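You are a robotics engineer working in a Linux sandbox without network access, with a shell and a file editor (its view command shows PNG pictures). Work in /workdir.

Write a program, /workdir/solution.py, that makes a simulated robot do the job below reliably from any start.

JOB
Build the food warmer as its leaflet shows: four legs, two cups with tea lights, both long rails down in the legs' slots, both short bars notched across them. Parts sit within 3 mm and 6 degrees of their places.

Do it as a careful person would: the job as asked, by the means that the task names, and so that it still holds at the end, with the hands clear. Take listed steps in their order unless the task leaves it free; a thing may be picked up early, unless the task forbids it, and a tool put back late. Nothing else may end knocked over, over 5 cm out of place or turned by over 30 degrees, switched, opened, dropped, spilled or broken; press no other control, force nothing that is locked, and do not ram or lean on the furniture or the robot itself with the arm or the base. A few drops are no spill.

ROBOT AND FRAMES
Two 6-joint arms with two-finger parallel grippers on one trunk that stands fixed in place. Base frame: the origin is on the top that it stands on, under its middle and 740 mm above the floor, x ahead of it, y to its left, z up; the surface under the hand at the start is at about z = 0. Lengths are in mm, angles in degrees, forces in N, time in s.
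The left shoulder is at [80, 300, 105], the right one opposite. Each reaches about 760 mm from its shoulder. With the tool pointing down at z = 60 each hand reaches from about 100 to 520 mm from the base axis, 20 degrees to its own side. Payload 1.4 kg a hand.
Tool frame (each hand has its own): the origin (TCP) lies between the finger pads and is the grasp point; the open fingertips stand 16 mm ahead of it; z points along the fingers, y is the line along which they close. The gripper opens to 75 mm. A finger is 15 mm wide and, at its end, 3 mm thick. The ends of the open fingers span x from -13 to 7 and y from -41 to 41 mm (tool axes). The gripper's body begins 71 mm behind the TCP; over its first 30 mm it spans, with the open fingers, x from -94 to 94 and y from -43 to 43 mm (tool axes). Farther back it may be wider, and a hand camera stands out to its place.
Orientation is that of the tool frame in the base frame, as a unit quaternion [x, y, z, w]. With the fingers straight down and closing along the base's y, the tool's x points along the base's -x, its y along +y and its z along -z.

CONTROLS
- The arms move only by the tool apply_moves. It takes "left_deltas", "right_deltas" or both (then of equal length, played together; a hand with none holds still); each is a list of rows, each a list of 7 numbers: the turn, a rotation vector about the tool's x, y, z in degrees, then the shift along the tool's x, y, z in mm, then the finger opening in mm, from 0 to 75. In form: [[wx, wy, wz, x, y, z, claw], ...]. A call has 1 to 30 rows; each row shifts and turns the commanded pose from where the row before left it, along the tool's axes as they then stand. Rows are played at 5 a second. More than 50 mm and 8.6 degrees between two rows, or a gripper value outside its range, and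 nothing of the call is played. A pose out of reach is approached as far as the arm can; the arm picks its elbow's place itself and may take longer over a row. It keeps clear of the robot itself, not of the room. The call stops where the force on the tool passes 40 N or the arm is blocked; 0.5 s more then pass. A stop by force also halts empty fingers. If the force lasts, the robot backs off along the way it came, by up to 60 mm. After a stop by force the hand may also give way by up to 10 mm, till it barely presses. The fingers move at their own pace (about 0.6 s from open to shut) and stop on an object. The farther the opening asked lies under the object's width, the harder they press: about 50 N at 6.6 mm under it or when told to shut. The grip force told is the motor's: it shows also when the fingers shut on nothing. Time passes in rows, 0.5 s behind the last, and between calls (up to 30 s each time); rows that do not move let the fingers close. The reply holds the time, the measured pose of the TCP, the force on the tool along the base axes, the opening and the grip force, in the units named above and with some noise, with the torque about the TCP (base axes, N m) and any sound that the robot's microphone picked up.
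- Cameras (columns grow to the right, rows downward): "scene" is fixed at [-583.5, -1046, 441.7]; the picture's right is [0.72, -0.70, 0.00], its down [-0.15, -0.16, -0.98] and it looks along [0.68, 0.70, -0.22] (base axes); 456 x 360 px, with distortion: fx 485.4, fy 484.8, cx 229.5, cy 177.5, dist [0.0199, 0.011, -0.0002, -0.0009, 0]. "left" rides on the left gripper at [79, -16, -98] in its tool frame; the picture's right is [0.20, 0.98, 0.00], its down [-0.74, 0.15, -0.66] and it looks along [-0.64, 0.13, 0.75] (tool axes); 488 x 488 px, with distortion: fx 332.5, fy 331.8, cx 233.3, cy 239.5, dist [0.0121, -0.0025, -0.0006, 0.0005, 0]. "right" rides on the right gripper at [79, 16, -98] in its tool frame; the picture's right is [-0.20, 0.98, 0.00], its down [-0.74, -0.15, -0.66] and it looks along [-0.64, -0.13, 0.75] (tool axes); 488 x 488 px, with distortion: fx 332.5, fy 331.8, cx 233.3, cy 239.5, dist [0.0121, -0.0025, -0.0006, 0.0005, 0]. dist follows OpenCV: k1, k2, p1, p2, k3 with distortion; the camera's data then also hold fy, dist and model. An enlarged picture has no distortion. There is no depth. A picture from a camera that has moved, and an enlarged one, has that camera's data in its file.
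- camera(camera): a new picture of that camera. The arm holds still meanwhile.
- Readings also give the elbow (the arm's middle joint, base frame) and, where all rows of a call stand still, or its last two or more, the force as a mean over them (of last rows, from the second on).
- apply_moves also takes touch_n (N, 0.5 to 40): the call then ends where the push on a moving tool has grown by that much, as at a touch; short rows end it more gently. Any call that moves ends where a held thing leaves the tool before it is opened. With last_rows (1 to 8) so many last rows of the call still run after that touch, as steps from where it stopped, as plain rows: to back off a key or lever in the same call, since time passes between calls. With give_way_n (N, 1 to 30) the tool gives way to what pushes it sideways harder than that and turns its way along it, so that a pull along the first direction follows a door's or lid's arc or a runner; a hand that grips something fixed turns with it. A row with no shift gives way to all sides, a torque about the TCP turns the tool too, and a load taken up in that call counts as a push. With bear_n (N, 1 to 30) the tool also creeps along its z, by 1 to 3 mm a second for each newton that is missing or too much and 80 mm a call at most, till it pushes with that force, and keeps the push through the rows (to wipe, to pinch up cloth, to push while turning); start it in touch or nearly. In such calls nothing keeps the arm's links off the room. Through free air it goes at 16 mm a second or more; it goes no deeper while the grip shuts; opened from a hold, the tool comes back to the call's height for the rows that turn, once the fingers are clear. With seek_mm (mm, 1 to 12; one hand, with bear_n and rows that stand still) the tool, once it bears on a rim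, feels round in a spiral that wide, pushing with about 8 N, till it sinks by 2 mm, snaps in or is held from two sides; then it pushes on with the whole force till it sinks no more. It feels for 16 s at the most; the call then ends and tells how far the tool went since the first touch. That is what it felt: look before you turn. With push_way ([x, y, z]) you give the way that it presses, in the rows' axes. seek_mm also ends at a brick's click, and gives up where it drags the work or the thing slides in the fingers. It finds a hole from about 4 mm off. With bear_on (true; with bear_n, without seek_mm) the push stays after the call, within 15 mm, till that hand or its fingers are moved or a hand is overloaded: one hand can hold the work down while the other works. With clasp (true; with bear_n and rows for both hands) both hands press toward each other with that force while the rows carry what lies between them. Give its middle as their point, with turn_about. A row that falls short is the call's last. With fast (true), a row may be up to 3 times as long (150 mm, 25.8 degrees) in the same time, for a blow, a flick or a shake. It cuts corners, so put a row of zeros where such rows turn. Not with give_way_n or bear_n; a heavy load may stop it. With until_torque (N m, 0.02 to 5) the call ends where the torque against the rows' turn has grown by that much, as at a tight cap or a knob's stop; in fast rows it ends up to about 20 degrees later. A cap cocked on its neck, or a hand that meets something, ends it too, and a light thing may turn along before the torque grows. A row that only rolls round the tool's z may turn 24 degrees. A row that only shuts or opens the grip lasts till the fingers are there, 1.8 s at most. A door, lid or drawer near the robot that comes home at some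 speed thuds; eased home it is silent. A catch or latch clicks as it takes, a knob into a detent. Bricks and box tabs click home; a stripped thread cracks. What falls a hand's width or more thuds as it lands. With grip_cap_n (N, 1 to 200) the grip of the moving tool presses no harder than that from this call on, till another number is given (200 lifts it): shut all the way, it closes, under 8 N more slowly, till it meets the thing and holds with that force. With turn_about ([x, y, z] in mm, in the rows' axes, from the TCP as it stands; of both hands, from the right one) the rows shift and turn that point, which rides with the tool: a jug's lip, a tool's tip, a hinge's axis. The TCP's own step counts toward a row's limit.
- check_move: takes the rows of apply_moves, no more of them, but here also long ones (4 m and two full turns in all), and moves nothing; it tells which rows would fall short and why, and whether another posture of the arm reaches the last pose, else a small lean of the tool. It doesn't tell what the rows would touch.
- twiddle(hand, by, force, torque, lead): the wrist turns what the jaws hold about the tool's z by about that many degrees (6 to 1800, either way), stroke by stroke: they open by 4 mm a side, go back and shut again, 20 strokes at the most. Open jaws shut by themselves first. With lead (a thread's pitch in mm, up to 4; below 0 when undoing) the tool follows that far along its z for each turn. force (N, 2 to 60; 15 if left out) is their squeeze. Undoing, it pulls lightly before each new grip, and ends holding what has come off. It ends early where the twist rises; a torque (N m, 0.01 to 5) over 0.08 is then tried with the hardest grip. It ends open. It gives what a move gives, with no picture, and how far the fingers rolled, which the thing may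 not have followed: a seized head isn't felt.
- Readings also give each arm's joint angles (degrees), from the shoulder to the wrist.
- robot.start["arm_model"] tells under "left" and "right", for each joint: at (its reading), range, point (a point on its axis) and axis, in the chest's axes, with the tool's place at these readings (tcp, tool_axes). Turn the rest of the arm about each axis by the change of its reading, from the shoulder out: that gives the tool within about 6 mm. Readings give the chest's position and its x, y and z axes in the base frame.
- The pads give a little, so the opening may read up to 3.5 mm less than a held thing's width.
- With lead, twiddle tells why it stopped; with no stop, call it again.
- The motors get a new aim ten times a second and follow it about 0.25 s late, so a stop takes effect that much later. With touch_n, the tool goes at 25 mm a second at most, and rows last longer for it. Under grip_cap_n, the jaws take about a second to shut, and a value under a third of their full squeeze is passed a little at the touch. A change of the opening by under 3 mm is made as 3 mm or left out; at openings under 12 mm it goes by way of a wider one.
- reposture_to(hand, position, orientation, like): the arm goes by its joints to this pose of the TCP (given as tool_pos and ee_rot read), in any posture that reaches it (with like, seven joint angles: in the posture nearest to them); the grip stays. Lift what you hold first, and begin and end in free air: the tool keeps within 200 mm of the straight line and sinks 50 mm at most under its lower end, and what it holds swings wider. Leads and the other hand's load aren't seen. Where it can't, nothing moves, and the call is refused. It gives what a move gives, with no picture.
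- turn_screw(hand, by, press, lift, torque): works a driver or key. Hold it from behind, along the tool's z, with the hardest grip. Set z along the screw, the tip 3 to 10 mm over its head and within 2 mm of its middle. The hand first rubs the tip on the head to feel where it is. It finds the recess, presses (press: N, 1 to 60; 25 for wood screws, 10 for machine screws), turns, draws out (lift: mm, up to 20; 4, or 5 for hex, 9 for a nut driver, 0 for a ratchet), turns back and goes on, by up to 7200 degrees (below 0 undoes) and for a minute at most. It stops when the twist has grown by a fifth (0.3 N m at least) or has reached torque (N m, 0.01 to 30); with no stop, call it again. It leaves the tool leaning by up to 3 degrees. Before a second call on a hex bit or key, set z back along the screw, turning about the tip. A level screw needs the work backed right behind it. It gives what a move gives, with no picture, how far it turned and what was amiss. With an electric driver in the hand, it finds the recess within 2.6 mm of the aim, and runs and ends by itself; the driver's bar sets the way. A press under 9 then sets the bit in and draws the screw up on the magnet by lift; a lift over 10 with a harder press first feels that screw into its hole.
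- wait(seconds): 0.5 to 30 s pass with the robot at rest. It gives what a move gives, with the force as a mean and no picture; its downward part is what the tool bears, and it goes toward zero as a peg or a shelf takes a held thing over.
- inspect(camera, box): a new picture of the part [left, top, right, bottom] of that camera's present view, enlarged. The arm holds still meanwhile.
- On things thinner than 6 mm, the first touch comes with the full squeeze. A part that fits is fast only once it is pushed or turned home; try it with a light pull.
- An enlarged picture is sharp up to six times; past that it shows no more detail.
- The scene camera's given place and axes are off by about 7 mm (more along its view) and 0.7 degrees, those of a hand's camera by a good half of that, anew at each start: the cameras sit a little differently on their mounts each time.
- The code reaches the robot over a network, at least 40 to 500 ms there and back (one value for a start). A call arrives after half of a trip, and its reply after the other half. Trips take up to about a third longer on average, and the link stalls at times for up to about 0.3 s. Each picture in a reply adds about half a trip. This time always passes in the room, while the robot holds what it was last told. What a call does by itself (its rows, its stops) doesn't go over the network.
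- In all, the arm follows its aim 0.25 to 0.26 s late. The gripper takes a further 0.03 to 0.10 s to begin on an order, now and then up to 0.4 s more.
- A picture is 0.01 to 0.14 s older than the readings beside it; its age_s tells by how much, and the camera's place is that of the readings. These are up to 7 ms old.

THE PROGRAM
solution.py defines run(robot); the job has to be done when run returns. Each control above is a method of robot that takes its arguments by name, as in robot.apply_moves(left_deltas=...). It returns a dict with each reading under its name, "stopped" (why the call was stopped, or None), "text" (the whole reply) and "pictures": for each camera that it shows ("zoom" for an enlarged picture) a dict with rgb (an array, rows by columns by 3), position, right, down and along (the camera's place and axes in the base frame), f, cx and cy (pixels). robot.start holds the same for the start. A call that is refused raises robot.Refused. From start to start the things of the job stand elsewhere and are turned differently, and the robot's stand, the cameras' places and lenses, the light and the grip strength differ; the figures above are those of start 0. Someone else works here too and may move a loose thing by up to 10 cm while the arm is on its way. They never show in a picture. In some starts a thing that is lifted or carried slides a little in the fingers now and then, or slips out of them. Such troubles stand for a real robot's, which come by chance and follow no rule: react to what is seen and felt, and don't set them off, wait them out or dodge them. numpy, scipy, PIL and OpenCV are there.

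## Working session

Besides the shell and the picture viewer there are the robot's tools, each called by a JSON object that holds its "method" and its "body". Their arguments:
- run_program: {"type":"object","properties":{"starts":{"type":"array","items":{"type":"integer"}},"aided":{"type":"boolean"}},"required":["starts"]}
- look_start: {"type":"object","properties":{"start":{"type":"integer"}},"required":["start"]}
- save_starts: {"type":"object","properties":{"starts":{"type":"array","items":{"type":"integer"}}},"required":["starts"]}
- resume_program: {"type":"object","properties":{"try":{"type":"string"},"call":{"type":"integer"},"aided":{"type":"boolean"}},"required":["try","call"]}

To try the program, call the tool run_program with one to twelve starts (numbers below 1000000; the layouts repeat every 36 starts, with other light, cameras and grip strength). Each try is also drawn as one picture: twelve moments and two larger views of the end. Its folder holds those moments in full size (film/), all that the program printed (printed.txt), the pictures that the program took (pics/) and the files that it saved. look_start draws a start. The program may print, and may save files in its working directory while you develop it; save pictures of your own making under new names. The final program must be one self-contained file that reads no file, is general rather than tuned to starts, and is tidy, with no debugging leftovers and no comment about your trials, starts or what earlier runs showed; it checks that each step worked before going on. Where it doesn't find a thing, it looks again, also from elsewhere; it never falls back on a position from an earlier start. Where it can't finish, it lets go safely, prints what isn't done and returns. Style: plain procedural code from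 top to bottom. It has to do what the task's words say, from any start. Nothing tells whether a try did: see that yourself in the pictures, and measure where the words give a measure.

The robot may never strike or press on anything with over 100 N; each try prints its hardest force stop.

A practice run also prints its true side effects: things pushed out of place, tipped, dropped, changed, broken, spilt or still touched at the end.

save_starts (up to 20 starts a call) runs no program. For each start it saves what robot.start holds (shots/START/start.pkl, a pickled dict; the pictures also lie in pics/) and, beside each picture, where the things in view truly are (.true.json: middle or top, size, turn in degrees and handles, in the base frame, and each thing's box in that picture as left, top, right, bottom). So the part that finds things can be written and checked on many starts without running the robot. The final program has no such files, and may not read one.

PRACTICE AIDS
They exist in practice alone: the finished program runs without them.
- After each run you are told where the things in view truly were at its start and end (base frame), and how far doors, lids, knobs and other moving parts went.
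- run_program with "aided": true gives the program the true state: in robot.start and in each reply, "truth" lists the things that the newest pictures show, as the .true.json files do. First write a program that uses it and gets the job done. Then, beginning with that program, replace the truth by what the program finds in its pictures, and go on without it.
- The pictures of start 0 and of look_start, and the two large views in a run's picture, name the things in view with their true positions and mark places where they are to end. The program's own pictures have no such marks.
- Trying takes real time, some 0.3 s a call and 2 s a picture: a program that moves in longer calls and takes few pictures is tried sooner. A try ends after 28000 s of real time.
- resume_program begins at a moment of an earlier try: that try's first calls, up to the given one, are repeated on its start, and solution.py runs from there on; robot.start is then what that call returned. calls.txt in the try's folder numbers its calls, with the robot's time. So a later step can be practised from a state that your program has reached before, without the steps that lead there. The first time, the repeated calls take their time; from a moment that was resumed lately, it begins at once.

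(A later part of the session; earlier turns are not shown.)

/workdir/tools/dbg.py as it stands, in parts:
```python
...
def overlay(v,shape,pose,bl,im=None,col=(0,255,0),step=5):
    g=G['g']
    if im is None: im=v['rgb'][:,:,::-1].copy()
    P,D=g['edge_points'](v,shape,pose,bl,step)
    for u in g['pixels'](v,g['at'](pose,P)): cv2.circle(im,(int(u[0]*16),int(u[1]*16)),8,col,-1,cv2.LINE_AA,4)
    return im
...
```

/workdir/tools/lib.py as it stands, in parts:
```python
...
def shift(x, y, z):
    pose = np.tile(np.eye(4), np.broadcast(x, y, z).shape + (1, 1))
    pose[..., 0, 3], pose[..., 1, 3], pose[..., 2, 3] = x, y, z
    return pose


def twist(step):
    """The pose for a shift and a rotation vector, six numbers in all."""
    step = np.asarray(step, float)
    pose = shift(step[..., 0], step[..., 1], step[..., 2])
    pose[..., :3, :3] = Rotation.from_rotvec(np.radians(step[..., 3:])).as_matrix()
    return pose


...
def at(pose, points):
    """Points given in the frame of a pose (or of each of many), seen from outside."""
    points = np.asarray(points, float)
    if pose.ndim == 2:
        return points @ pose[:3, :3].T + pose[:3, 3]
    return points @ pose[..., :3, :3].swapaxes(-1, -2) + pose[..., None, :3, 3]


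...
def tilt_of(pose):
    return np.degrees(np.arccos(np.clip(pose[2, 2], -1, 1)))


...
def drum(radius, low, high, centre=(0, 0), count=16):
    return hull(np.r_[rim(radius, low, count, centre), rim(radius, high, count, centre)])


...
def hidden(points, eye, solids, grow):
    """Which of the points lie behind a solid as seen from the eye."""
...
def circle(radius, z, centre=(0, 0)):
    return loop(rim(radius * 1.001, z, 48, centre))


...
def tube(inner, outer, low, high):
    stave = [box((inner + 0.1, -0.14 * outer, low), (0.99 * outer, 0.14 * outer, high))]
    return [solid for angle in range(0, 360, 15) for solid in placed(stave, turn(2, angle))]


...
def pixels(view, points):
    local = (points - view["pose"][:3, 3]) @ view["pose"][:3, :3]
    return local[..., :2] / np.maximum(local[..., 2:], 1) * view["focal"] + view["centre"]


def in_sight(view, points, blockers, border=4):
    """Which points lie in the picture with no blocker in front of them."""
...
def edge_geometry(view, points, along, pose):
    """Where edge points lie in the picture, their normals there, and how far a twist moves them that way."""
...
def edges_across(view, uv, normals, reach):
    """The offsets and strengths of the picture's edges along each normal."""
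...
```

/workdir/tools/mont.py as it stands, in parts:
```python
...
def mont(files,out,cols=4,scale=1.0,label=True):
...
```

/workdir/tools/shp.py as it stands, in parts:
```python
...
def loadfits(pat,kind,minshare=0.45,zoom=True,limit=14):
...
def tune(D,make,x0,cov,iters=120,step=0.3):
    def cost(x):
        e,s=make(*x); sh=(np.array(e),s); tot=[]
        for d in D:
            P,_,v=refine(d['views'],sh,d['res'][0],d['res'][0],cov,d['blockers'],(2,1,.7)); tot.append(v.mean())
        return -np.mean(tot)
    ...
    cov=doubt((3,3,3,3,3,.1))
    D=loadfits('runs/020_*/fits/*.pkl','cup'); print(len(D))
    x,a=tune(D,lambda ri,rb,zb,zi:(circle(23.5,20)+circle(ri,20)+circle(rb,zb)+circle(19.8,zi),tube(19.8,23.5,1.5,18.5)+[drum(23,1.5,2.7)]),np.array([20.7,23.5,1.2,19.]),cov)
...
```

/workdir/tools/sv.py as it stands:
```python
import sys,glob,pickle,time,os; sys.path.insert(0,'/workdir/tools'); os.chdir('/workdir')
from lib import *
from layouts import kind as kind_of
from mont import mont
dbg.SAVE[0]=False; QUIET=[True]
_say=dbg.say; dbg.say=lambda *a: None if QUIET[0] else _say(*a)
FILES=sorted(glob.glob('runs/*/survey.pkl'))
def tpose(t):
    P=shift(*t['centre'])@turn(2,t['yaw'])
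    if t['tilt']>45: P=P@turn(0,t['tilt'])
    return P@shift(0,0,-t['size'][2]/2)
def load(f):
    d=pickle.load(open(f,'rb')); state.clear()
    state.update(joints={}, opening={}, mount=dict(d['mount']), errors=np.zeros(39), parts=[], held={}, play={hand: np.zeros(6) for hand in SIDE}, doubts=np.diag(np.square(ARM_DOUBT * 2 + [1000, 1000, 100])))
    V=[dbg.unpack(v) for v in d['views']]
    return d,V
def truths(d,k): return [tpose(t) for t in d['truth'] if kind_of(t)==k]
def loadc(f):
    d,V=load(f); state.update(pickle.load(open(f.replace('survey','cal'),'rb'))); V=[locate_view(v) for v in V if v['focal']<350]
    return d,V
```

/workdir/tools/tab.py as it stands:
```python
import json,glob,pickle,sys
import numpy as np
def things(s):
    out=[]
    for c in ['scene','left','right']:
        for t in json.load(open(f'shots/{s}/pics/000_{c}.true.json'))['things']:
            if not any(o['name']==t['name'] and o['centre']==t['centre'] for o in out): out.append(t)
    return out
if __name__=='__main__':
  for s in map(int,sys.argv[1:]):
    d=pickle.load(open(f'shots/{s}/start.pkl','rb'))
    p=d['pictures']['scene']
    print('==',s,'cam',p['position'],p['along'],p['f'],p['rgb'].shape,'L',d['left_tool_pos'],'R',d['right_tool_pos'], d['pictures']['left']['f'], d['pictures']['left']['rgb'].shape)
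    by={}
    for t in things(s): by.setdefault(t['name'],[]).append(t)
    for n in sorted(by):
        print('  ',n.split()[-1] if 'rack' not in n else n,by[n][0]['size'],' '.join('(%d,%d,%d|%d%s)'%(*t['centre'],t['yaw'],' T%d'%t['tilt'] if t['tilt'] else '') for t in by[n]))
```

View /workdir/pics/m.png

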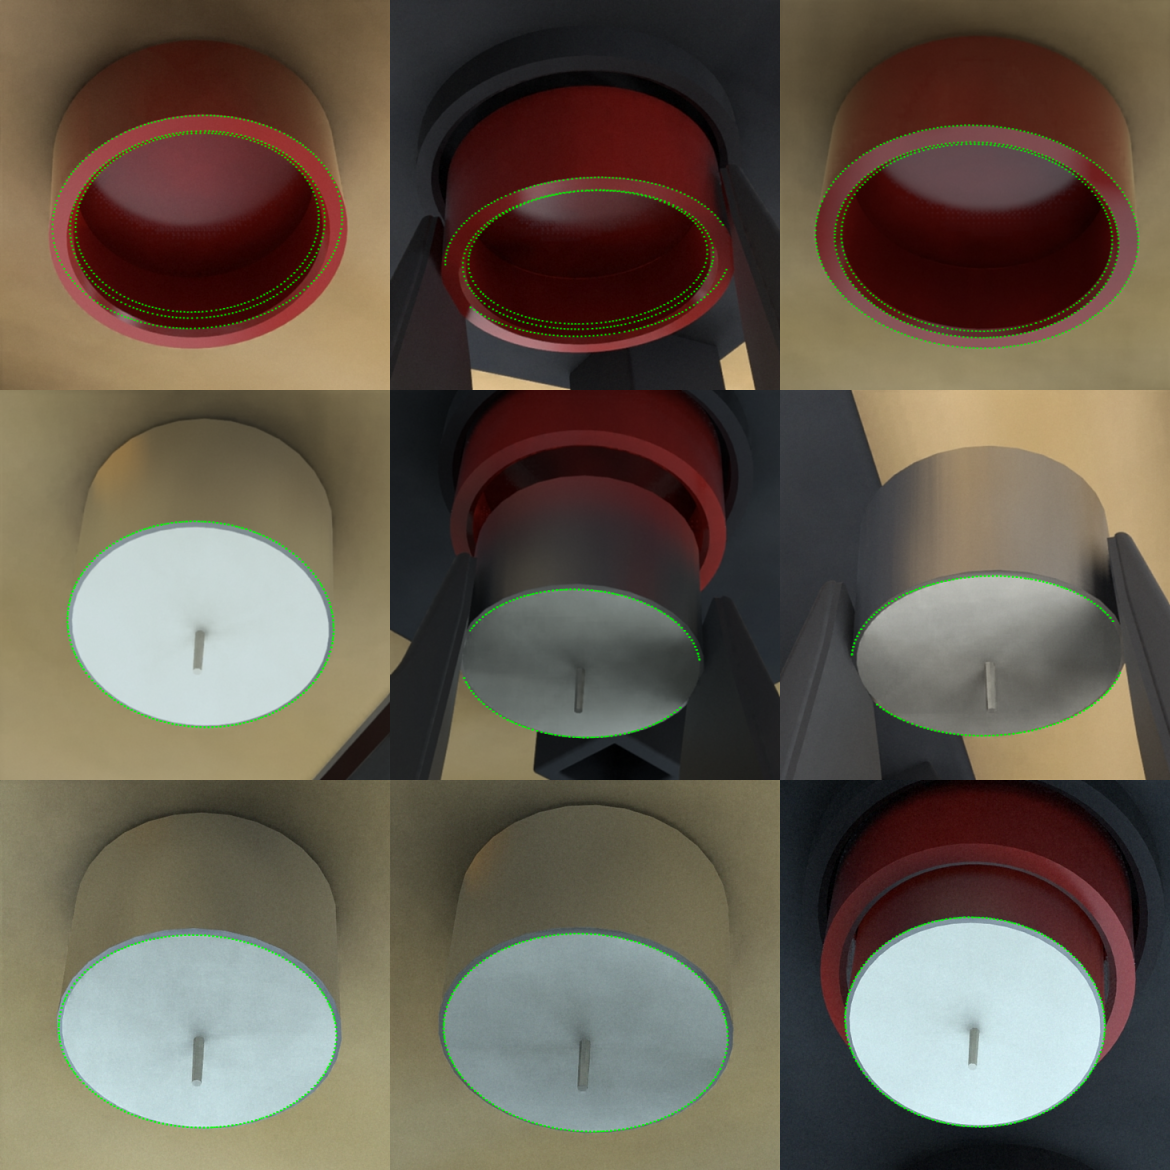

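```bash
cd /workdir; cat > tools/shp2.py <<'E'
from shp import *
from scipy.optimize import least_squares
def solve(D,circles,x0,solids,rounds=(5,3,2,1.5,1,1)):
    ang=np.arange(0,360,3.); U=np.c_[np.cos(np.radians(ang)),np.sin(np.radians(ang))]; Tn=np.c_[-U[:,1],U[:,0],0*ang]
    pts=lambda x: np.concatenate([np.c_[r*U,np.full(len(U),z)] for r,z in circles(*x)])
    x=np.array(x0,float); poses=[d['res'][0] for d in D]; n=len(x)
    for w in rounds:
        obs=[]
        for d,P in zip(D,poses):
            v=d['views'][0]; p=pts(x); eye=at(inv(P),v['pose'][:3,3]); keep=in_sight(v,at(P,p),d['blockers'][0])&~hidden(p,eye,solids(*x),-.15)
            uv,nr,_=edge_geometry(v,p[keep],np.tile(Tn,(len(p)//len(U),1))[keep],P); off,st=edges_across(v,uv,nr,int(3*w+1))
            vt=st*np.exp(-.5*(off/w)**2); k=vt.argmax(1); i=np.arange(len(k)); obs.append((keep,uv+nr*off[i,k][:,None],nr,vt[i,k]))
        def res(y):
            p=pts(y[:n]); out=[]
            for j,(d,P,(keep,uv,nr,wt)) in enumerate(zip(D,poses,obs)):
                t=np.r_[y[n+5*j:n+5*j+5],0]; out+=[((pixels(d['views'][0],at(P@twist(t),p[keep]))-uv)*nr).sum(1)*wt,.1*t]
            return np.concatenate(out)
        r=least_squares(res,np.r_[x,np.zeros(5*len(D))],loss='cauchy',f_scale=w/2,max_nfev=8); x=r.x[:n]; poses=[P@twist(np.r_[r.x[n+5*j:n+5*j+5],0]) for j,P in enumerate(poses)]
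        print(w,x,np.mean([o[3].mean() for o in obs]))
    print([round(float(tilt_of(P)),1) for P in poses])
    sh=(np.array([e for c in circles(*x) for e in circle(*c)]),solids(*x))
    return [dbg.overlay(d['views'][0],sh,P,d['blockers'][0],step=8) for d,P in zip(D,poses)]
D=loadfits('runs/020_*/fits/*.pkl','cup',.6,limit=12)
a=solve(D,lambda ri,rb,zb:[(23.5,20),(ri,20),(rb,zb)],[20.7,23.5,1.2],lambda *x:tube(19.8,23,0,18.5)+[drum(22.5,0,2.7)])
D=loadfits('runs/020_*/fits/*.pkl','light',0.45,limit=12)
for d in D: d['res']=(d['res'][0]@shift(0,0,22),)
b=solve(D,lambda h,rw,zw,rb:[(19,0),(rw,zw),(rb,-h)],[20.5,18.3,0,19],lambda h,*x:[drum(18.5,-h,-.3,count=32)],(8,5,5,3,2,1.5,1,1))
mont(a[:3]+b[:6],'pics/m.png',3,0.8)
E
python tools/shp2.py;  python - <<'E'
import sys; sys.path.insert(0,'/workdir/tools')
from tab import things
print([ (t['size'],t['foot_top_z']) for t in things(0) if 'light' in t['name'] or 'cup' in t['name']])
E
```

```text
5 [20.75 23.55  1.33] 0.9504239254509707
3 [20.76 23.54  1.33] 0.9428380878688218
2 [20.76 23.53  1.31] 0.9340671911092363
1.5 [20.76 23.52  1.29] 0.9258543655887951
1 [20.77 23.51  1.29] 0.9109155402908437
1 [20.77 23.51  1.29] 0.9105941518695116
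[0.1, 1.2, 0.3, 0.1, 2.9, 3.0, 1.3, 1.0, 0.8, 0.4, 0.4, 0.4, 0.2]
8 [22.52 18.42  0.39 19.15] 0.8948526960082275
5 [22.84 18.39  0.44 19.09] 0.9388024079195854
5 [22.89 18.38  0.44 19.08] 0.9444772289478386
3 [22.96 18.36  0.42 19.06] 0.9289858510011496
2 [23.01 18.34  0.39 19.04] 0.9086784011334903
1.5 [23.04 18.32  0.35 19.03] 0.891113305166722
1 [23.05 18.31  0.33 19.02] 0.859490915672876
1 [23.06 18.31  0.33 19.02] 0.8584799464133182
[0.7, 0.6, 34.6, 2.9, 2.0, 1.3, 1.6, 0.3, 0.4, 3.1, 22.0, 2.0, 0.3]
[([47.0, 47.0, 20.0], [0.0, 20.0]), ([38.0, 38.0, 24.0], [0.0, 24.0]), ([47.0, 47.0, 20.0], [0.0, 20.0]), ([38.0, 38.0, 24.0], [0.0, 24.0])]
```

View /workdir/pics/m.png

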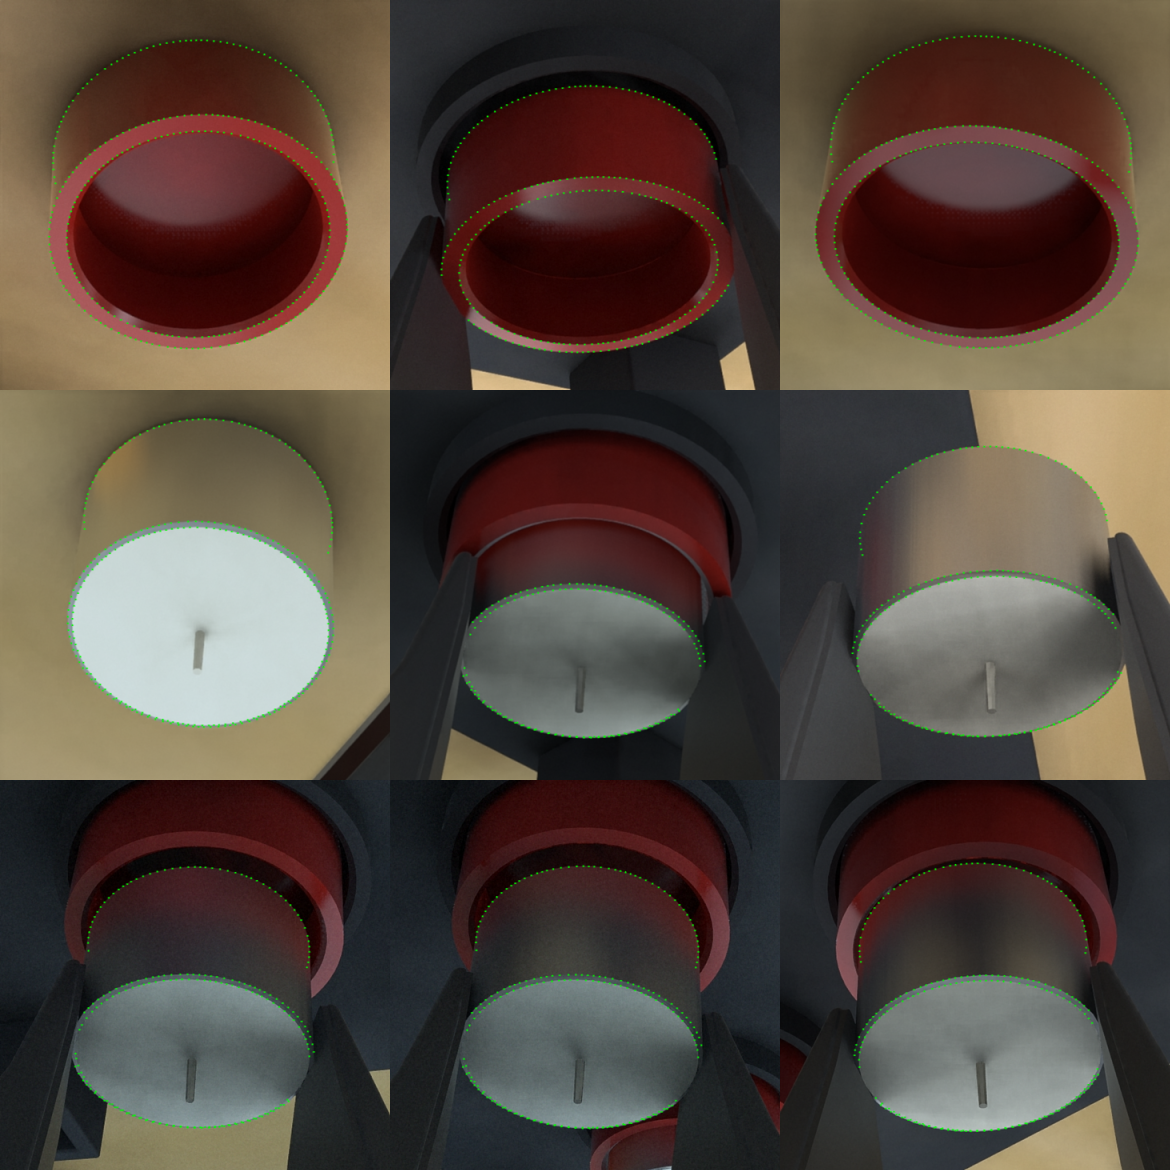

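```bash
cd /workdir; f=runs/020_start3/dbg.txt; n=$(grep -n "does not sit" $f | head -1 | cut -d: -f1); tail -n +$((n-4)) $f | grep -v "candidate" | sed 's/ sd \[.*//' | cut -c1-150 | grep -v "settle\|stroke\|hover" | head -60; echo; f=runs/020_start7/dbg.txt; grep -B7 -A3 "left the tool" $f | sed 's/ sd \[.*//'| cut -c1-150;  f=runs/020_start10/dbg.txt; tail -n 45 $f | sed 's/ sd \[.*//'| cut -c1-150 | grep -v "travel"
```

```text
[211  398s] PASSED light 17.30 height 7.95 [ 1.49  0.37  7.95 -0.15 -0.84  0.39]
[217  406s] fit 164 light share 0.69 off [ 0.78  0.71  5.23 -0.46  0.7   0.  ]
[217  407s] fit 165 warmer share 0.52 off [ 0.16  0.52  0.67 -0.36 -0.02 -0.08]
[217  407s] CHECK light 0.69 [ 0.88  1.03  4.24 -0.32  0.16  0.09]
[217  407s] TROUBLE a light does not sit in its place
[217  407s] jobs light [('left', 2, np.float64(5.9)), ('left', 3, np.float64(4.9))]
[217  407s] travel left gap 30 0 1 0 [-78.41  -7.55  27.6   56.5   -0.83  -3.05]
[219  410s] fit 166 light share 0.62 off [ 6.08  4.78 -1.68 -0.23 -0.58  0.01]
[220  411s] fit 167 light share 0.55 off [-7.11 -1.06  7.51 -0.42  1.83 -0.01]
[220  411s] sight 0.55 light(112,33) e[-3.  2.  2.] y0 t1
[222  414s] fit 168 light share 0.56 off [-0.29 -0.37 -0.57 -1.06  1.54 -0.01]
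[223  415s] fit 169 light share 0.50 off [-0.3   0.11  0.61  1.09 -1.48  0.02]
[223  415s] sight 0.50 light(111,33) e[-4.  2.  2.] y0 t1
[226  418s] gripped light 36.80 17.40
[227  420s] travel left gap 30 3 1 2 [-50.04  27.   -11.34  62.07   2.75 -19.29]
[232  427s] fit 170 light share 0.62 off [ 1.86  0.02  0.64  0.53 -0.72 -0.02]
[232  428s] fit 171 warmer share 0.54 off [-3.67 -1.94 -0.03 -0.38  0.46  0.05]
[251  458s] fit 172 light share 0.63 off [ 0.38 -0.42  0.68 -0.98 -1.58 -0.01]
[251  458s] fit 173 warmer share 0.53 off [ 1.64 -0.16 -1.61 -0.34  0.17  0.09]
[269  489s] fit 174 light share 0.69 off [ 3.42  0.66  4.53  0.53 -6.93 -0.04]
[269  489s] fit 175 warmer share 0.56 off [ 1.09 -0.08 -1.19 -0.4   0.    0.16]
[287  527s] fit 176 light share 0.50 off [-0.2   0.05  3.54  1.27 -5.54  0.05]
[287  528s] fit 177 light share 0.55 off [-0.12 -0.09  3.64 -0.05 -6.71  0.01]
[287  528s] fit 178 warmer share 0.55 off [ 0.58 -0.53 -1.78  0.11 -0.54 -0.25]
[305  566s] fit 179 light share 0.54 off [ 1.13 -0.12  7.29  0.34 -2.95 -0.06]
[305  566s] fit 180 warmer share 0.44 off [-0.24 -0.57 -1.16  0.45  0.03  0.16]
[310  575s] fit 181 light share 0.56 off [-0.1  -0.06  0.16 -0.25  0.3   0.02]
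[310  575s] fit 182 warmer share 0.50 off [-0.07 -0.54 -2.24  0.8   0.24  0.28]
[310  576s] PASSED light 17.30 height 29.23 [ -0.14  -0.85  29.23   1.41   3.7  -10.57]
[330  614s] fit 183 light share 0.55 off [-0.8  -0.21  8.1  -1.62 -1.57 -0.06]
[330  614s] fit 184 warmer share 0.62 off [ 0.31  0.75 -0.29  0.18  0.24 -0.17]
[348  654s] fit 185 light share 0.53 off [ 0.02 -0.26  0.66  0.49 -0.17 -0.15]
[348  654s] fit 186 warmer share 0.48 off [-0.39  0.06 -3.62 -0.7   0.45 -0.08]
[353  667s] TROUBLE the left arm was stopped: stopped in row 2 (left hand): the arm was blocked (hand on something outside); the commanded pose is now
[353  667s] travel left gap 30 3 1 3 [-55.03  45.86 -34.11  83.6    2.28  34.79]
[358  675s] fit 187 light share 0.55 off [0.   0.09 0.15 0.76 0.31 0.06]
[358  675s] fit 188 warmer share 0.54 off [ 0.04 -0.32  1.51 -0.33 -0.2  -0.18]
[377  706s] fit 189 light share 0.56 off [-0.    0.08 -0.01  0.36  0.11 -0.13]
[377  706s] fit 190 warmer share 0.47 off [-0.39  0.08  0.34  0.38 -0.57 -0.36]
[395  735s] fit 191 light share 0.57 off [ 0.02 -0.03  0.02 -0.21 -0.1   0.04]
[395  735s] fit 192 warmer share 0.46 off [-0.82 -0.2   0.09  0.42 -0.46 -0.3 ]
[413  764s] fit 193 light share 0.57 off [-0.   -0.03  0.01 -0.08 -0.03 -0.11]
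[413  764s] fit 194 warmer share 0.45 off [-0.64 -0.13  0.06  0.37 -0.42 -0.24]
[431  791s] fit 195 light share 0.55 off [ 0.01  0.01 -0.01  0.01  0.   -0.06]
[431  791s] fit 196 warmer share 0.46 off [-0.46  0.01  0.    0.36 -0.38 -0.22]
[436  801s] fit 197 light share 0.55 off [-0.02 -0.    0.02  0.04  0.02 -0.08]
[436  801s] fit 198 warmer share 0.46 off [-0.32  0.02  0.09  0.35 -0.46 -0.18]
[436  801s] PASSED light 17.30 height 29.76 [ 1.02 -0.66 29.76 -3.36  2.67 52.35]
[456  842s] fit 199 light share 0.46 off [-0.15  0.08  0.93  0.83  4.87 -0.15]
[456  843s] fit 200 warmer share 0.46 off [ 1.4   0.49 -0.69  1.19 -0.07  1.05]
[474  863s] fit 201 light share 0.46 off [-0.15 -0.04  0.11  0.24  0.16  0.01]
[474  863s] fit 202 warmer share 0.45 off [ 1.53  0.06  0.42  0.29 -0.05 -0.51]
[492  884s] fit 203 light share 0.53 off [ 0.16 -0.03 -0.35 -0.32  0.16  0.04]
[492  884s] fit 204 warmer share 0.41 off [0.89 0.63 0.15 0.12 0.22 0.01]
[510  906s] fit 205 light share 0.56 off [-0.04  0.12  0.2   0.29 -0.22  0.01]
[510  906s] fit 206 warmer share 0.50 off [ 0.66 -0.42  0.72 -0.31  0.08  0.24]
[515  912s] fit 207 light share 0.58 off [-0.11 -0.07  0.1   0.08  0.06  0.03]
[515  912s] fit 208 warmer share 0.47 off [ 0.75  0.19  0.73 -0.34 -0.01  0.2 ]
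[515  912s] PASSED light 17.30 height 99.27 [-26.72  30.7   99.27  -7.01  17.09 171.4 ]
[537  935s] fit 209 light share 0.58 off [ 0.04  0.02 -0.04 -0.06  0.   -0.02]

[446  878s] travel left gap 30 0 1 0 [-26.31  10.35  -8.31  76.69 -19.13 -89.93]
[448  884s] travel left gap 30 0 1 0 [-61.76   0.42   4.12  69.46  17.62  93.92]
[450  893s] travel left gap 30 0 1 0 [-62.26  13.72 -15.28  82.36  16.83  10.61]
[452  899s] fit 165 warmer share 0.69 off [ 3.43  0.8   0.52 -0.06  0.07  0.8 ]
[452  899s] travel right gap 30 0 1 0 [ 53.72  34.06 -19.08  55.25  -0.32  -7.47]
[455  908s] fit 166 cup share 0.67 off [-0.72  0.15 -2.43  0.04 -2.58  0.01]
[455  908s] fit 167 warmer share 0.69 off [ 1.99 -0.43  0.24 -0.04 -0.2  -0.5 ]
[462  927s] TROUBLE the right arm was stopped: stopped in row 6 (right hand): the held thing left the tool; the commanded pose is now the measured one
[462  927s] travel left gap 30 0 1 0 [  60.  -36.    8.   81.  -24. -108.]
[465  931s] travel right gap 30 0 1 0 [ 14.49   7.08   3.65  63.41  19.42 101.23]
[467  933s] travel right gap 30 0 1 0 [  53.6     0.88    2.56   69.91  -24.29 -104.48]
[481  746s] settle 2 [-0.32  0.36 -0.55  0.48  0.    0.21]
[483  748s] fit 224 leg share 0.79 off [ 0.11 -0.03 -0.04 -0.02 -0.01  0.03]
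[483  748s] fit 225 warmer share 0.66 off [ 0.87 -2.65  1.58 -0.25 -0.09  0.05]
[483  748s] hover [ 0.81  0.01  0.45 -0.46 -0.06 -0.27]
[484  750s] stroke [ 0.28  0.31 21.24 -0.64 -0.11 -0.58]
[485  751s] stroke [ 0.3   0.2  20.61 -0.62 -0.05 -0.59]
[486  752s] stroke [ 0.22  0.25 19.85 -0.58  0.02 -0.59]
[487  753s] down [ 0.44 -0.43 12.85 -0.28 -0.34  0.03]
[488  755s] down [ 0.68 -0.14  7.22 -0.22 -0.36  0.14]
[489  756s] down [-0.41  0.08 -1.02 -0.09 -0.11 -0.02]
[491  758s] fit 226 leg share 0.75 off [ 0.25  0.14 -0.01  0.08 -0.16  0.1 ]
[491  758s] fit 227 warmer share 0.63 off [ 0.26 -2.34  0.22  0.05 -0.25  0.2 ]
[491  758s] PASSED leg 22 height 0.21 [ 0.1   0.28  0.2  -0.28 -0.11 -0.09]
[497  765s] fit 228 leg share 0.75 off [ 0.76  0.07  0.82 -0.08 -0.24 -0.58]
[497  765s] fit 229 warmer share 0.78 off [ 1.4  -1.52  0.77 -0.2  -0.17 -0.08]
[497  765s] CHECK leg 0.75 [-0.19  0.06  0.09  0.17 -0.3  -0.34]
[497  766s] jobs leg [('left', 4, np.float64(2.5)), ('left', 5, np.float64(2.1)), ('left', 6, np.float64(2.0))]
[499  769s] fit 230 leg share 0.56 off [11.29  0.03 -7.52 -0.05  0.27  3.97]
[500  770s] fit 231 leg share 0.57 off [0.08 0.6  0.3  0.29 0.41 0.59]
[500  770s] sight 0.57 leg(335,185) e[ 8. -0. -2.] y6 t0
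[500  770s] jobs leg [('left', 4, np.float64(2.1)), ('left', 5, np.float64(2.1)), ('left', 6, np.float64(1.9))]
[502  773s] fit 232 leg share 0.72 off [-0.1   5.63 -1.64  0.82  1.19  1.33]
[503  774s] fit 233 leg share 0.64 off [ 0.06 -0.75  2.69  1.2  -0.13  0.77]
[503  774s] sight 0.64 leg(328,252) e[7. 3. 0.] y2 t2
[505  776s] fit 234 leg share 0.69 off [ 1.07 -1.78 -0.1  -0.36 -0.23 -2.57]
[506  777s] fit 235 leg share 0.68 off [-0.18  0.04  1.04  0.23  0.1  -0.15]
[506  777s] sight 0.68 leg(326,251) e[5. 2. 1.] y-0 t2
[507  778s] settle 1 [ 0.32 -0.37  0.2   0.1   0.03  0.24]
[509  780s] settle 1 [ 0.53  0.09  0.21 -0.01 -0.15 -0.23]
[510  782s] gripped leg 17.70 56.10
[516  796s] fit 236 leg share 0.71 off [ 0.42  0.79 -1.4  -0.72 -0.68 -0.71]
[516  796s] fit 237 warmer share 0.37 off [ 0.11 -0.23  0.93 -0.03  0.08  0.53]
[516  796s] TROUBLE the base is no longer where it was
[526  827s] fit 238 warmer share 0.62 off [ 0.04 -1.03 -0.22  0.18  0.09 -1.1 ]
[530  834s] fit 239 leg share 0.72 off [-0.53  0.59 -2.77  0.    0.43 -0.25]
[530  834s] fit 240 warmer share 0.36 off [-1.03 -0.88 -1.44  0.35  0.66  0.53]
[530  835s] TROUBLE the base is no longer where it was
```

```bash
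cd /workdir && ls && wc -l src/*.py tools/*.py && cat src/a_geometry.py src/b_models.py
```

```text
exp
pics
runs
shots
solution.py
src
start0
tools
   162 src/a_geometry.py
   102 src/b_models.py
   177 src/c_fit.py
   118 src/d_arm.py
    77 src/e_room.py
   139 src/f_find.py
   128 src/g_plan.py
   156 src/h_move.py
   211 src/i_look.py
   192 src/j_work.py
    16 tools/build.py
    32 tools/cal1.py
    20 tools/cal2.py
    60 tools/dbg.py
    75 tools/dev.py
   141 tools/eng.py
    67 tools/fing.py
     6 tools/fm.py
    15 tools/fr3.py
    27 tools/fr4.py
     8 tools/fr5.py
    16 tools/fric.py
    21 tools/fric2.py
    61 tools/geo1.py
    23 tools/geo2.py
    59 tools/geo3.py
    26 tools/kin.py
    17 tools/layouts.py
  1465 tools/lib.py
    16 tools/mont.py
    27 tools/pl.py
    31 tools/shp.py
    28 tools/shp2.py
    24 tools/surv.py
    17 tools/surv2.py
    19 tools/surv3.py
    20 tools/sv.py
    17 tools/sv1.py
    43 tools/sv2.py
    11 tools/sv3.py
    15 tools/sv4.py
    15 tools/sv5.py
    17 tools/tab.py
  3917 total
"""Builds the food warmer: cups, tea lights, legs, rails and bars, in the order of its leaflet.

Poses are 4 x 4 matrices in the base frame, in mm and degrees. Parts are found by their colour and
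measured by fitting their edges to the hand cameras' pictures. A part's frame lies in the middle of its
underside, with x along its length or its slot.
"""
import itertools

import cv2
import numpy as np
from numpy.linalg import inv, norm
from scipy.spatial import ConvexHull
from scipy.spatial.transform import Rotation

SIDE = {"left": 1, "right": -1}
OTHER = {"left": "right", "right": "left"}
CORNERS = ((1, 1), (-1, 1), (-1, -1), (1, -1))
state = {}


# ---------------------------------------------------------------- poses and solids

def turn(axis, degrees):
    """A turn about axis 0, 1 or 2. Like shift, it also takes arrays."""
    angle = np.radians(degrees)
    i, j = (axis + 1) % 3, (axis + 2) % 3
    pose = np.tile(np.eye(4), np.shape(angle) + (1, 1))
    pose[..., i, i] = pose[..., j, j] = np.cos(angle)
    pose[..., j, i] = np.sin(angle)
    pose[..., i, j] = -np.sin(angle)
    return pose


def shift(x, y, z):
    pose = np.tile(np.eye(4), np.broadcast(x, y, z).shape + (1, 1))
    pose[..., 0, 3], pose[..., 1, 3], pose[..., 2, 3] = x, y, z
    return pose


def twist(step):
    """The pose for a shift and a rotation vector, six numbers in all."""
    step = np.asarray(step, float)
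    pose = shift(step[..., 0], step[..., 1], step[..., 2])
    pose[..., :3, :3] = Rotation.from_rotvec(np.radians(step[..., 3:])).as_matrix()
    return pose


def untwist(pose):
    return np.concatenate([pose[..., :3, 3], np.degrees(Rotation.from_matrix(pose[..., :3, :3]).as_rotvec())], -1)


def at(pose, points):
    """Points given in the frame of a pose (or of each of many), seen from outside."""
    points = np.asarray(points, float)
    if pose.ndim == 2:
        return points @ pose[:3, :3].T + pose[:3, 3]
    return points @ pose[..., :3, :3].swapaxes(-1, -2) + pose[..., None, :3, 3]


def unit(vectors):
    return vectors / np.maximum(norm(vectors, axis=-1, keepdims=True), 1e-9)


def yaw_of(pose):
    return np.degrees(np.arctan2(pose[1, 0], pose[0, 0]))


def tilt_of(pose):
    return np.degrees(np.arccos(np.clip(pose[2, 2], -1, 1)))


def carry_over(pose):
    """Takes a small twist from the frame of the pose into the outer frame."""
    axes = pose[:3, :3]
    return np.block([[axes, np.radians(np.cross(pose[:3, 3], axes.T).T)], [np.zeros((3, 3)), axes]])


def doubt(deviations, frame=np.eye(4)):
    """The covariance of a twist that has these deviations in the given frame."""
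    carry = carry_over(frame)
    return carry @ np.diag(np.square(deviations)) @ carry.T


def box(low, high):
    """A solid is convex and is kept as its corners and its planes (normal, distance)."""
    low, high = np.minimum(low, high), np.maximum(low, high)
    corners = np.array(list(itertools.product(*zip(low, high))), float)
    return corners, np.c_[np.r_[np.eye(3), -np.eye(3)], np.r_[high, -low]]


def hull(corners):
    planes = np.unique(ConvexHull(corners).equations.round(4), axis=0)
    return np.array(corners, float), planes * [1, 1, 1, -1]


def rim(radius, z, count, centre=(0, 0)):
    angle = np.arange(count) * 2 * np.pi / count
    return np.c_[centre[0] + radius * np.cos(angle), centre[1] + radius * np.sin(angle), np.full(count, z)]


def drum(radius, low, high, centre=(0, 0), count=16):
    return hull(np.r_[rim(radius, low, count, centre), rim(radius, high, count, centre)])


def placed(solids, pose):
    moved = []
    for corners, planes in solids:
        normals = planes[:, :3] @ pose[:3, :3].T
        moved.append((at(pose, corners), np.c_[normals, planes[:, 3] + normals @ pose[:3, 3]]))
    return moved


def hidden(points, eye, solids, grow):
    """Which of the points lie behind a solid as seen from the eye."""
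    result = np.zeros(len(points), bool)
    for _, planes in solids:
        rate = (points - eye) @ planes[:, :3].T
        rate[np.abs(rate) < 1e-9] = 1e-9
        cut = (planes[:, 3] + grow - planes[:, :3] @ eye) / rate
        result |= np.where(rate < 0, cut, 0).max(1) < np.where(rate > 0, cut, 1).min(1).clip(max=1)
    return result


# ---------------------------------------------------------------- the arms

UPPER_ARM, FOREARM, FOREARM_ANGLE = 264, np.hypot(245, 60), np.arctan2(60, 245)
FLANGE_TO_TOOL = turn(1, 90) @ shift(44, 0, 166.3)
LOWEST, HIGHEST = np.array([-140, -88, -62, -88, -88, -118]), np.array([140, 118, 85, 88, 88, 118])
TOOL_DOWN = turn(1, 180)


def links(hand, joints):
    """The frames of elbow, wrist, hand root and tool at these joint angles."""
    q = np.moveaxis(joints, -1, 0)
    elbow = shift(60, 300 * SIDE[hand], 105) @ turn(2, q[0]) @ shift(20, 0, 0) @ turn(1, q[1]) @ shift(0, 0, UPPER_ARM)
    wrist = elbow @ turn(1, q[2]) @ shift(245, 0, 60)
    root = wrist @ turn(1, q[3]) @ shift(74, 0, 0)
    return elbow, wrist, root, root @ turn(2, q[4]) @ turn(0, q[5]) @ FLANGE_TO_TOOL


def forward(hand, joints):
    return links(hand, joints)[3]


def inverse(hand, pose):
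    """The joint angles for a pose of the tool, or for each of many. A stretched elbow is past its limit."""
    flange = shift(-60, -300 * SIDE[hand], -105) @ pose @ inv(FLANGE_TO_TOOL)
    swing = np.arctan2(flange[..., 1, 3], flange[..., 0, 3])
    flange = turn(2, -np.degrees(swing)) @ flange
    side = np.arcsin(np.clip(flange[..., 1, 0], -1, 1))
    pitch = np.arctan2(-flange[..., 2, 0], flange[..., 0, 0])
    roll = np.arctan2(-flange[..., 1, 2], flange[..., 1, 1])
    out, up = flange[..., 0, 3] - 20 - 74 * np.cos(pitch), flange[..., 2, 3] + 74 * np.sin(pitch)
    bend = np.arccos(np.clip((out ** 2 + up ** 2 - UPPER_ARM ** 2 - FOREARM ** 2) / (2 * UPPER_ARM * FOREARM), -1, 1))
    shoulder = np.arctan2(out, up) - np.arctan2(FOREARM * np.sin(bend), UPPER_ARM + FOREARM * np.cos(bend))
    elbow = bend + FOREARM_ANGLE - np.pi / 2
    return np.degrees(np.stack([swing, shoulder, elbow, pitch - shoulder - elbow, side, roll], -1))


def joint_room(joints):
    """How many degrees the nearest joint limit is away. The elbow's limit lies short of the stretch."""
    return np.minimum(joints - LOWEST, HIGHEST - joints).min(-1)


# ---------------------------------------------------------------- the shapes of parts and fingers

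def edge(start, end, radius=0, outward=(0, 0, 0)):
    """With a radius it is the outline of a rounded edge, which shows only toward the outward side."""
    return [np.r_[start, end, radius, outward]]


def loop(points):
    return [e for a, b in zip(points, np.roll(points, -1, 0)) for e in edge(a, b)]


def circle(radius, z, centre=(0, 0)):
    return loop(rim(radius * 1.001, z, 48, centre))


def square(half, z, centre=(0, 0)):
    return loop([(centre[0] + a * half, centre[1] + b * half, z) for a, b in CORNERS])


def tube(inner, outer, low, high):
    stave = [box((inner + 0.1, -0.14 * outer, low), (0.99 * outer, 0.14 * outer, high))]
    return [solid for angle in range(0, 360, 15) for solid in placed(stave, turn(2, angle))]


def base_shape():
    edges, solids = [], [box((-111, -79, 1), (111, 79, 12)), box((-109, -77, 0), (109, 77, 13))]
    for s in (1, -1):
        edges += edge((-109, s * 77, 10), (109, s * 77, 10), 3, (0, s * 0.7, 0.7))
        edges += edge((s * 109, -77, 10), (s * 109, 77, 10), 3, (s * 0.7, 0, 0.7))
        edges += circle(27.1, 19.1, (s * 40, 0)) + circle(24.3, 19.1, (s * 40, 0))
    for x, y in np.multiply(CORNERS, (90, 56)):
        edges += square(13.73, 35, (x, y)) + square(9.55, 35, (x, y))
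        for a, b in np.multiply(CORNERS, 13.73):
            edges += edge((x + a, y + b, 16), (x + a, y + b, 35))
        solids.append(box((x - 13.73, y - 13.73, 13), (x + 13.73, y + 13.73, 35)))
    return edges, solids


def cup_shape():
    edges = circle(23.5, 20) + circle(20.7, 20) + circle(23.5, 0)
    edges += edge((0, 0, 0), (0, 0, 20), 23.5) + edge((0, 0, 20), (0, 0, 0), 23.5)
    return edges, tube(19.8, 23.5, 0, 20) + [drum(23.2, 0, 2.7)]


def light_shape():
    edges = circle(19, 22) + circle(19, 0) + edge((0, 0, 0), (0, 0, 22), 19) + edge((0, 0, 22), (0, 0, 0), 19)
    return edges, [drum(19, 0, 21.9, count=32)]


def leg_shape():
    edges = square(8.85, 2) + square(8.9, 74)
    for a, b in CORNERS:
        edges += edge((a * 8.87, b * 8.87, 2), (a * 8.87, b * 8.87, 86.7)) + edge((a * 9, b * 3.7, 74), (a * 9, b * 3.7, 86.7))
        edges += edge((-7.5, a * (6.3 + 1.2 * b), 86.5), (7.5, a * (6.3 + 1.2 * b), 86.5), 1.5, (0, a * b * 0.7, 0.7))
        edges += edge((b * 7.5, a * 5.1, 86.5), (b * 7.5, a * 7.5, 86.5), 1.5, (b * 0.7, 0, 0.7))
    return edges, [box((-8.9, -8.9, 2), (8.9, 8.9, 74))] + [box((-8.9, a * 3.7, 74), (8.9, a * 8.9, 87.3)) for a in (1, -1)]


def strip_shape(half_outline, blocks):
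    """A flat part 6 mm thick, from half of its outline and the blocks (x0, x1, z0, z1) that fill that half."""
    outline = half_outline + [(-x, z) for x, z in half_outline[::-1]]
    edges = [e for y in (3, -3) for e in loop([(x, y, z) for x, z in outline])]
    edges += [e for x, z in outline for e in edge((x, -3, z), (x, 3, z))]
    return edges, [box((s * x0, -3, z0), (s * x1, 3, z1)) for x0, x1, z0, z1 in blocks for s in (1, -1)]


def rail_shape():
    outline = [(78.4, 0), (80, 1.6), (80, 4), (100, 4), (100, 1.6), (101.6, 0), (112, 0), (112, 20.2), (108.2, 24),
               (46.7, 24), (45.7, 23), (45.7, 11.6), (38.3, 11.6), (38.3, 23), (37.3, 24)]
    return strip_shape(outline, [(0, 37.3, 0, 24), (0, 78.4, 0, 11.6), (46.7, 108.2, 4, 24), (101.6, 112, 0, 20.2)])


def bar_shape():
    outline = [(51.1, 0), (52.3, 1.2), (52.3, 12.4), (59.7, 12.4), (59.7, 1.2), (60.9, 0), (80, 0), (80, 20.2), (76.2, 24)]
    return strip_shape(outline, [(0, 51.1, 0, 24), (0, 76.2, 12.4, 24), (60.9, 80, 0, 20.2)])


def finger_shape(opening):
    """The edges of both fingers, and the solids of the gripper that its camera sees, in the tool frame."""
    lines = [((8.4, -0.93, 13), (8.76, 2.63, -48)), ((7.32, 3.33, 12), (7.41, 6.61, -7)),
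             ((7.64, 7.55, -13), (7.9, 21.01, -46)), ((-6.69, -0.33, 12), (-39.12, 1.4, -24))]
    lines += [((6.25, 0.6, 16), (6.25, 1.9, 16))] * 3
    edges, solids = [], [box((-94, -44, -85), (6, 44, -63))]
    for s in (1, -1):
        for line in lines:
            edges += edge(*(np.add(line, (0, opening / 2, 0)) * (1, s, 1)))
        solids += placed(FINGER[s], shift(0, s * opening / 2, 0))
    return np.array(edges), solids


def finger_solids(s):
    levels = [(15, -4, 0, 2.5), (-10, -25, 0.8, 6.5), (-46, -58, 2.7, 20), (-62, -94, 3.5, 22)]
    rings = [[(x, s * y, z) for x in (back, 7) for y in (inner, outer)] for z, back, inner, outer in levels]
    return [hull(a + b) for a, b in zip(rings, rings[1:])]


FINGER = {s: finger_solids(s) for s in (1, -1)}
SHAPES = {kind: (np.array(edges), solids) for kind, (edges, solids) in
          dict(base=base_shape(), cup=cup_shape(), light=light_shape(), leg=leg_shape(), rail=rail_shape(),
               bar=bar_shape()).items()}
```

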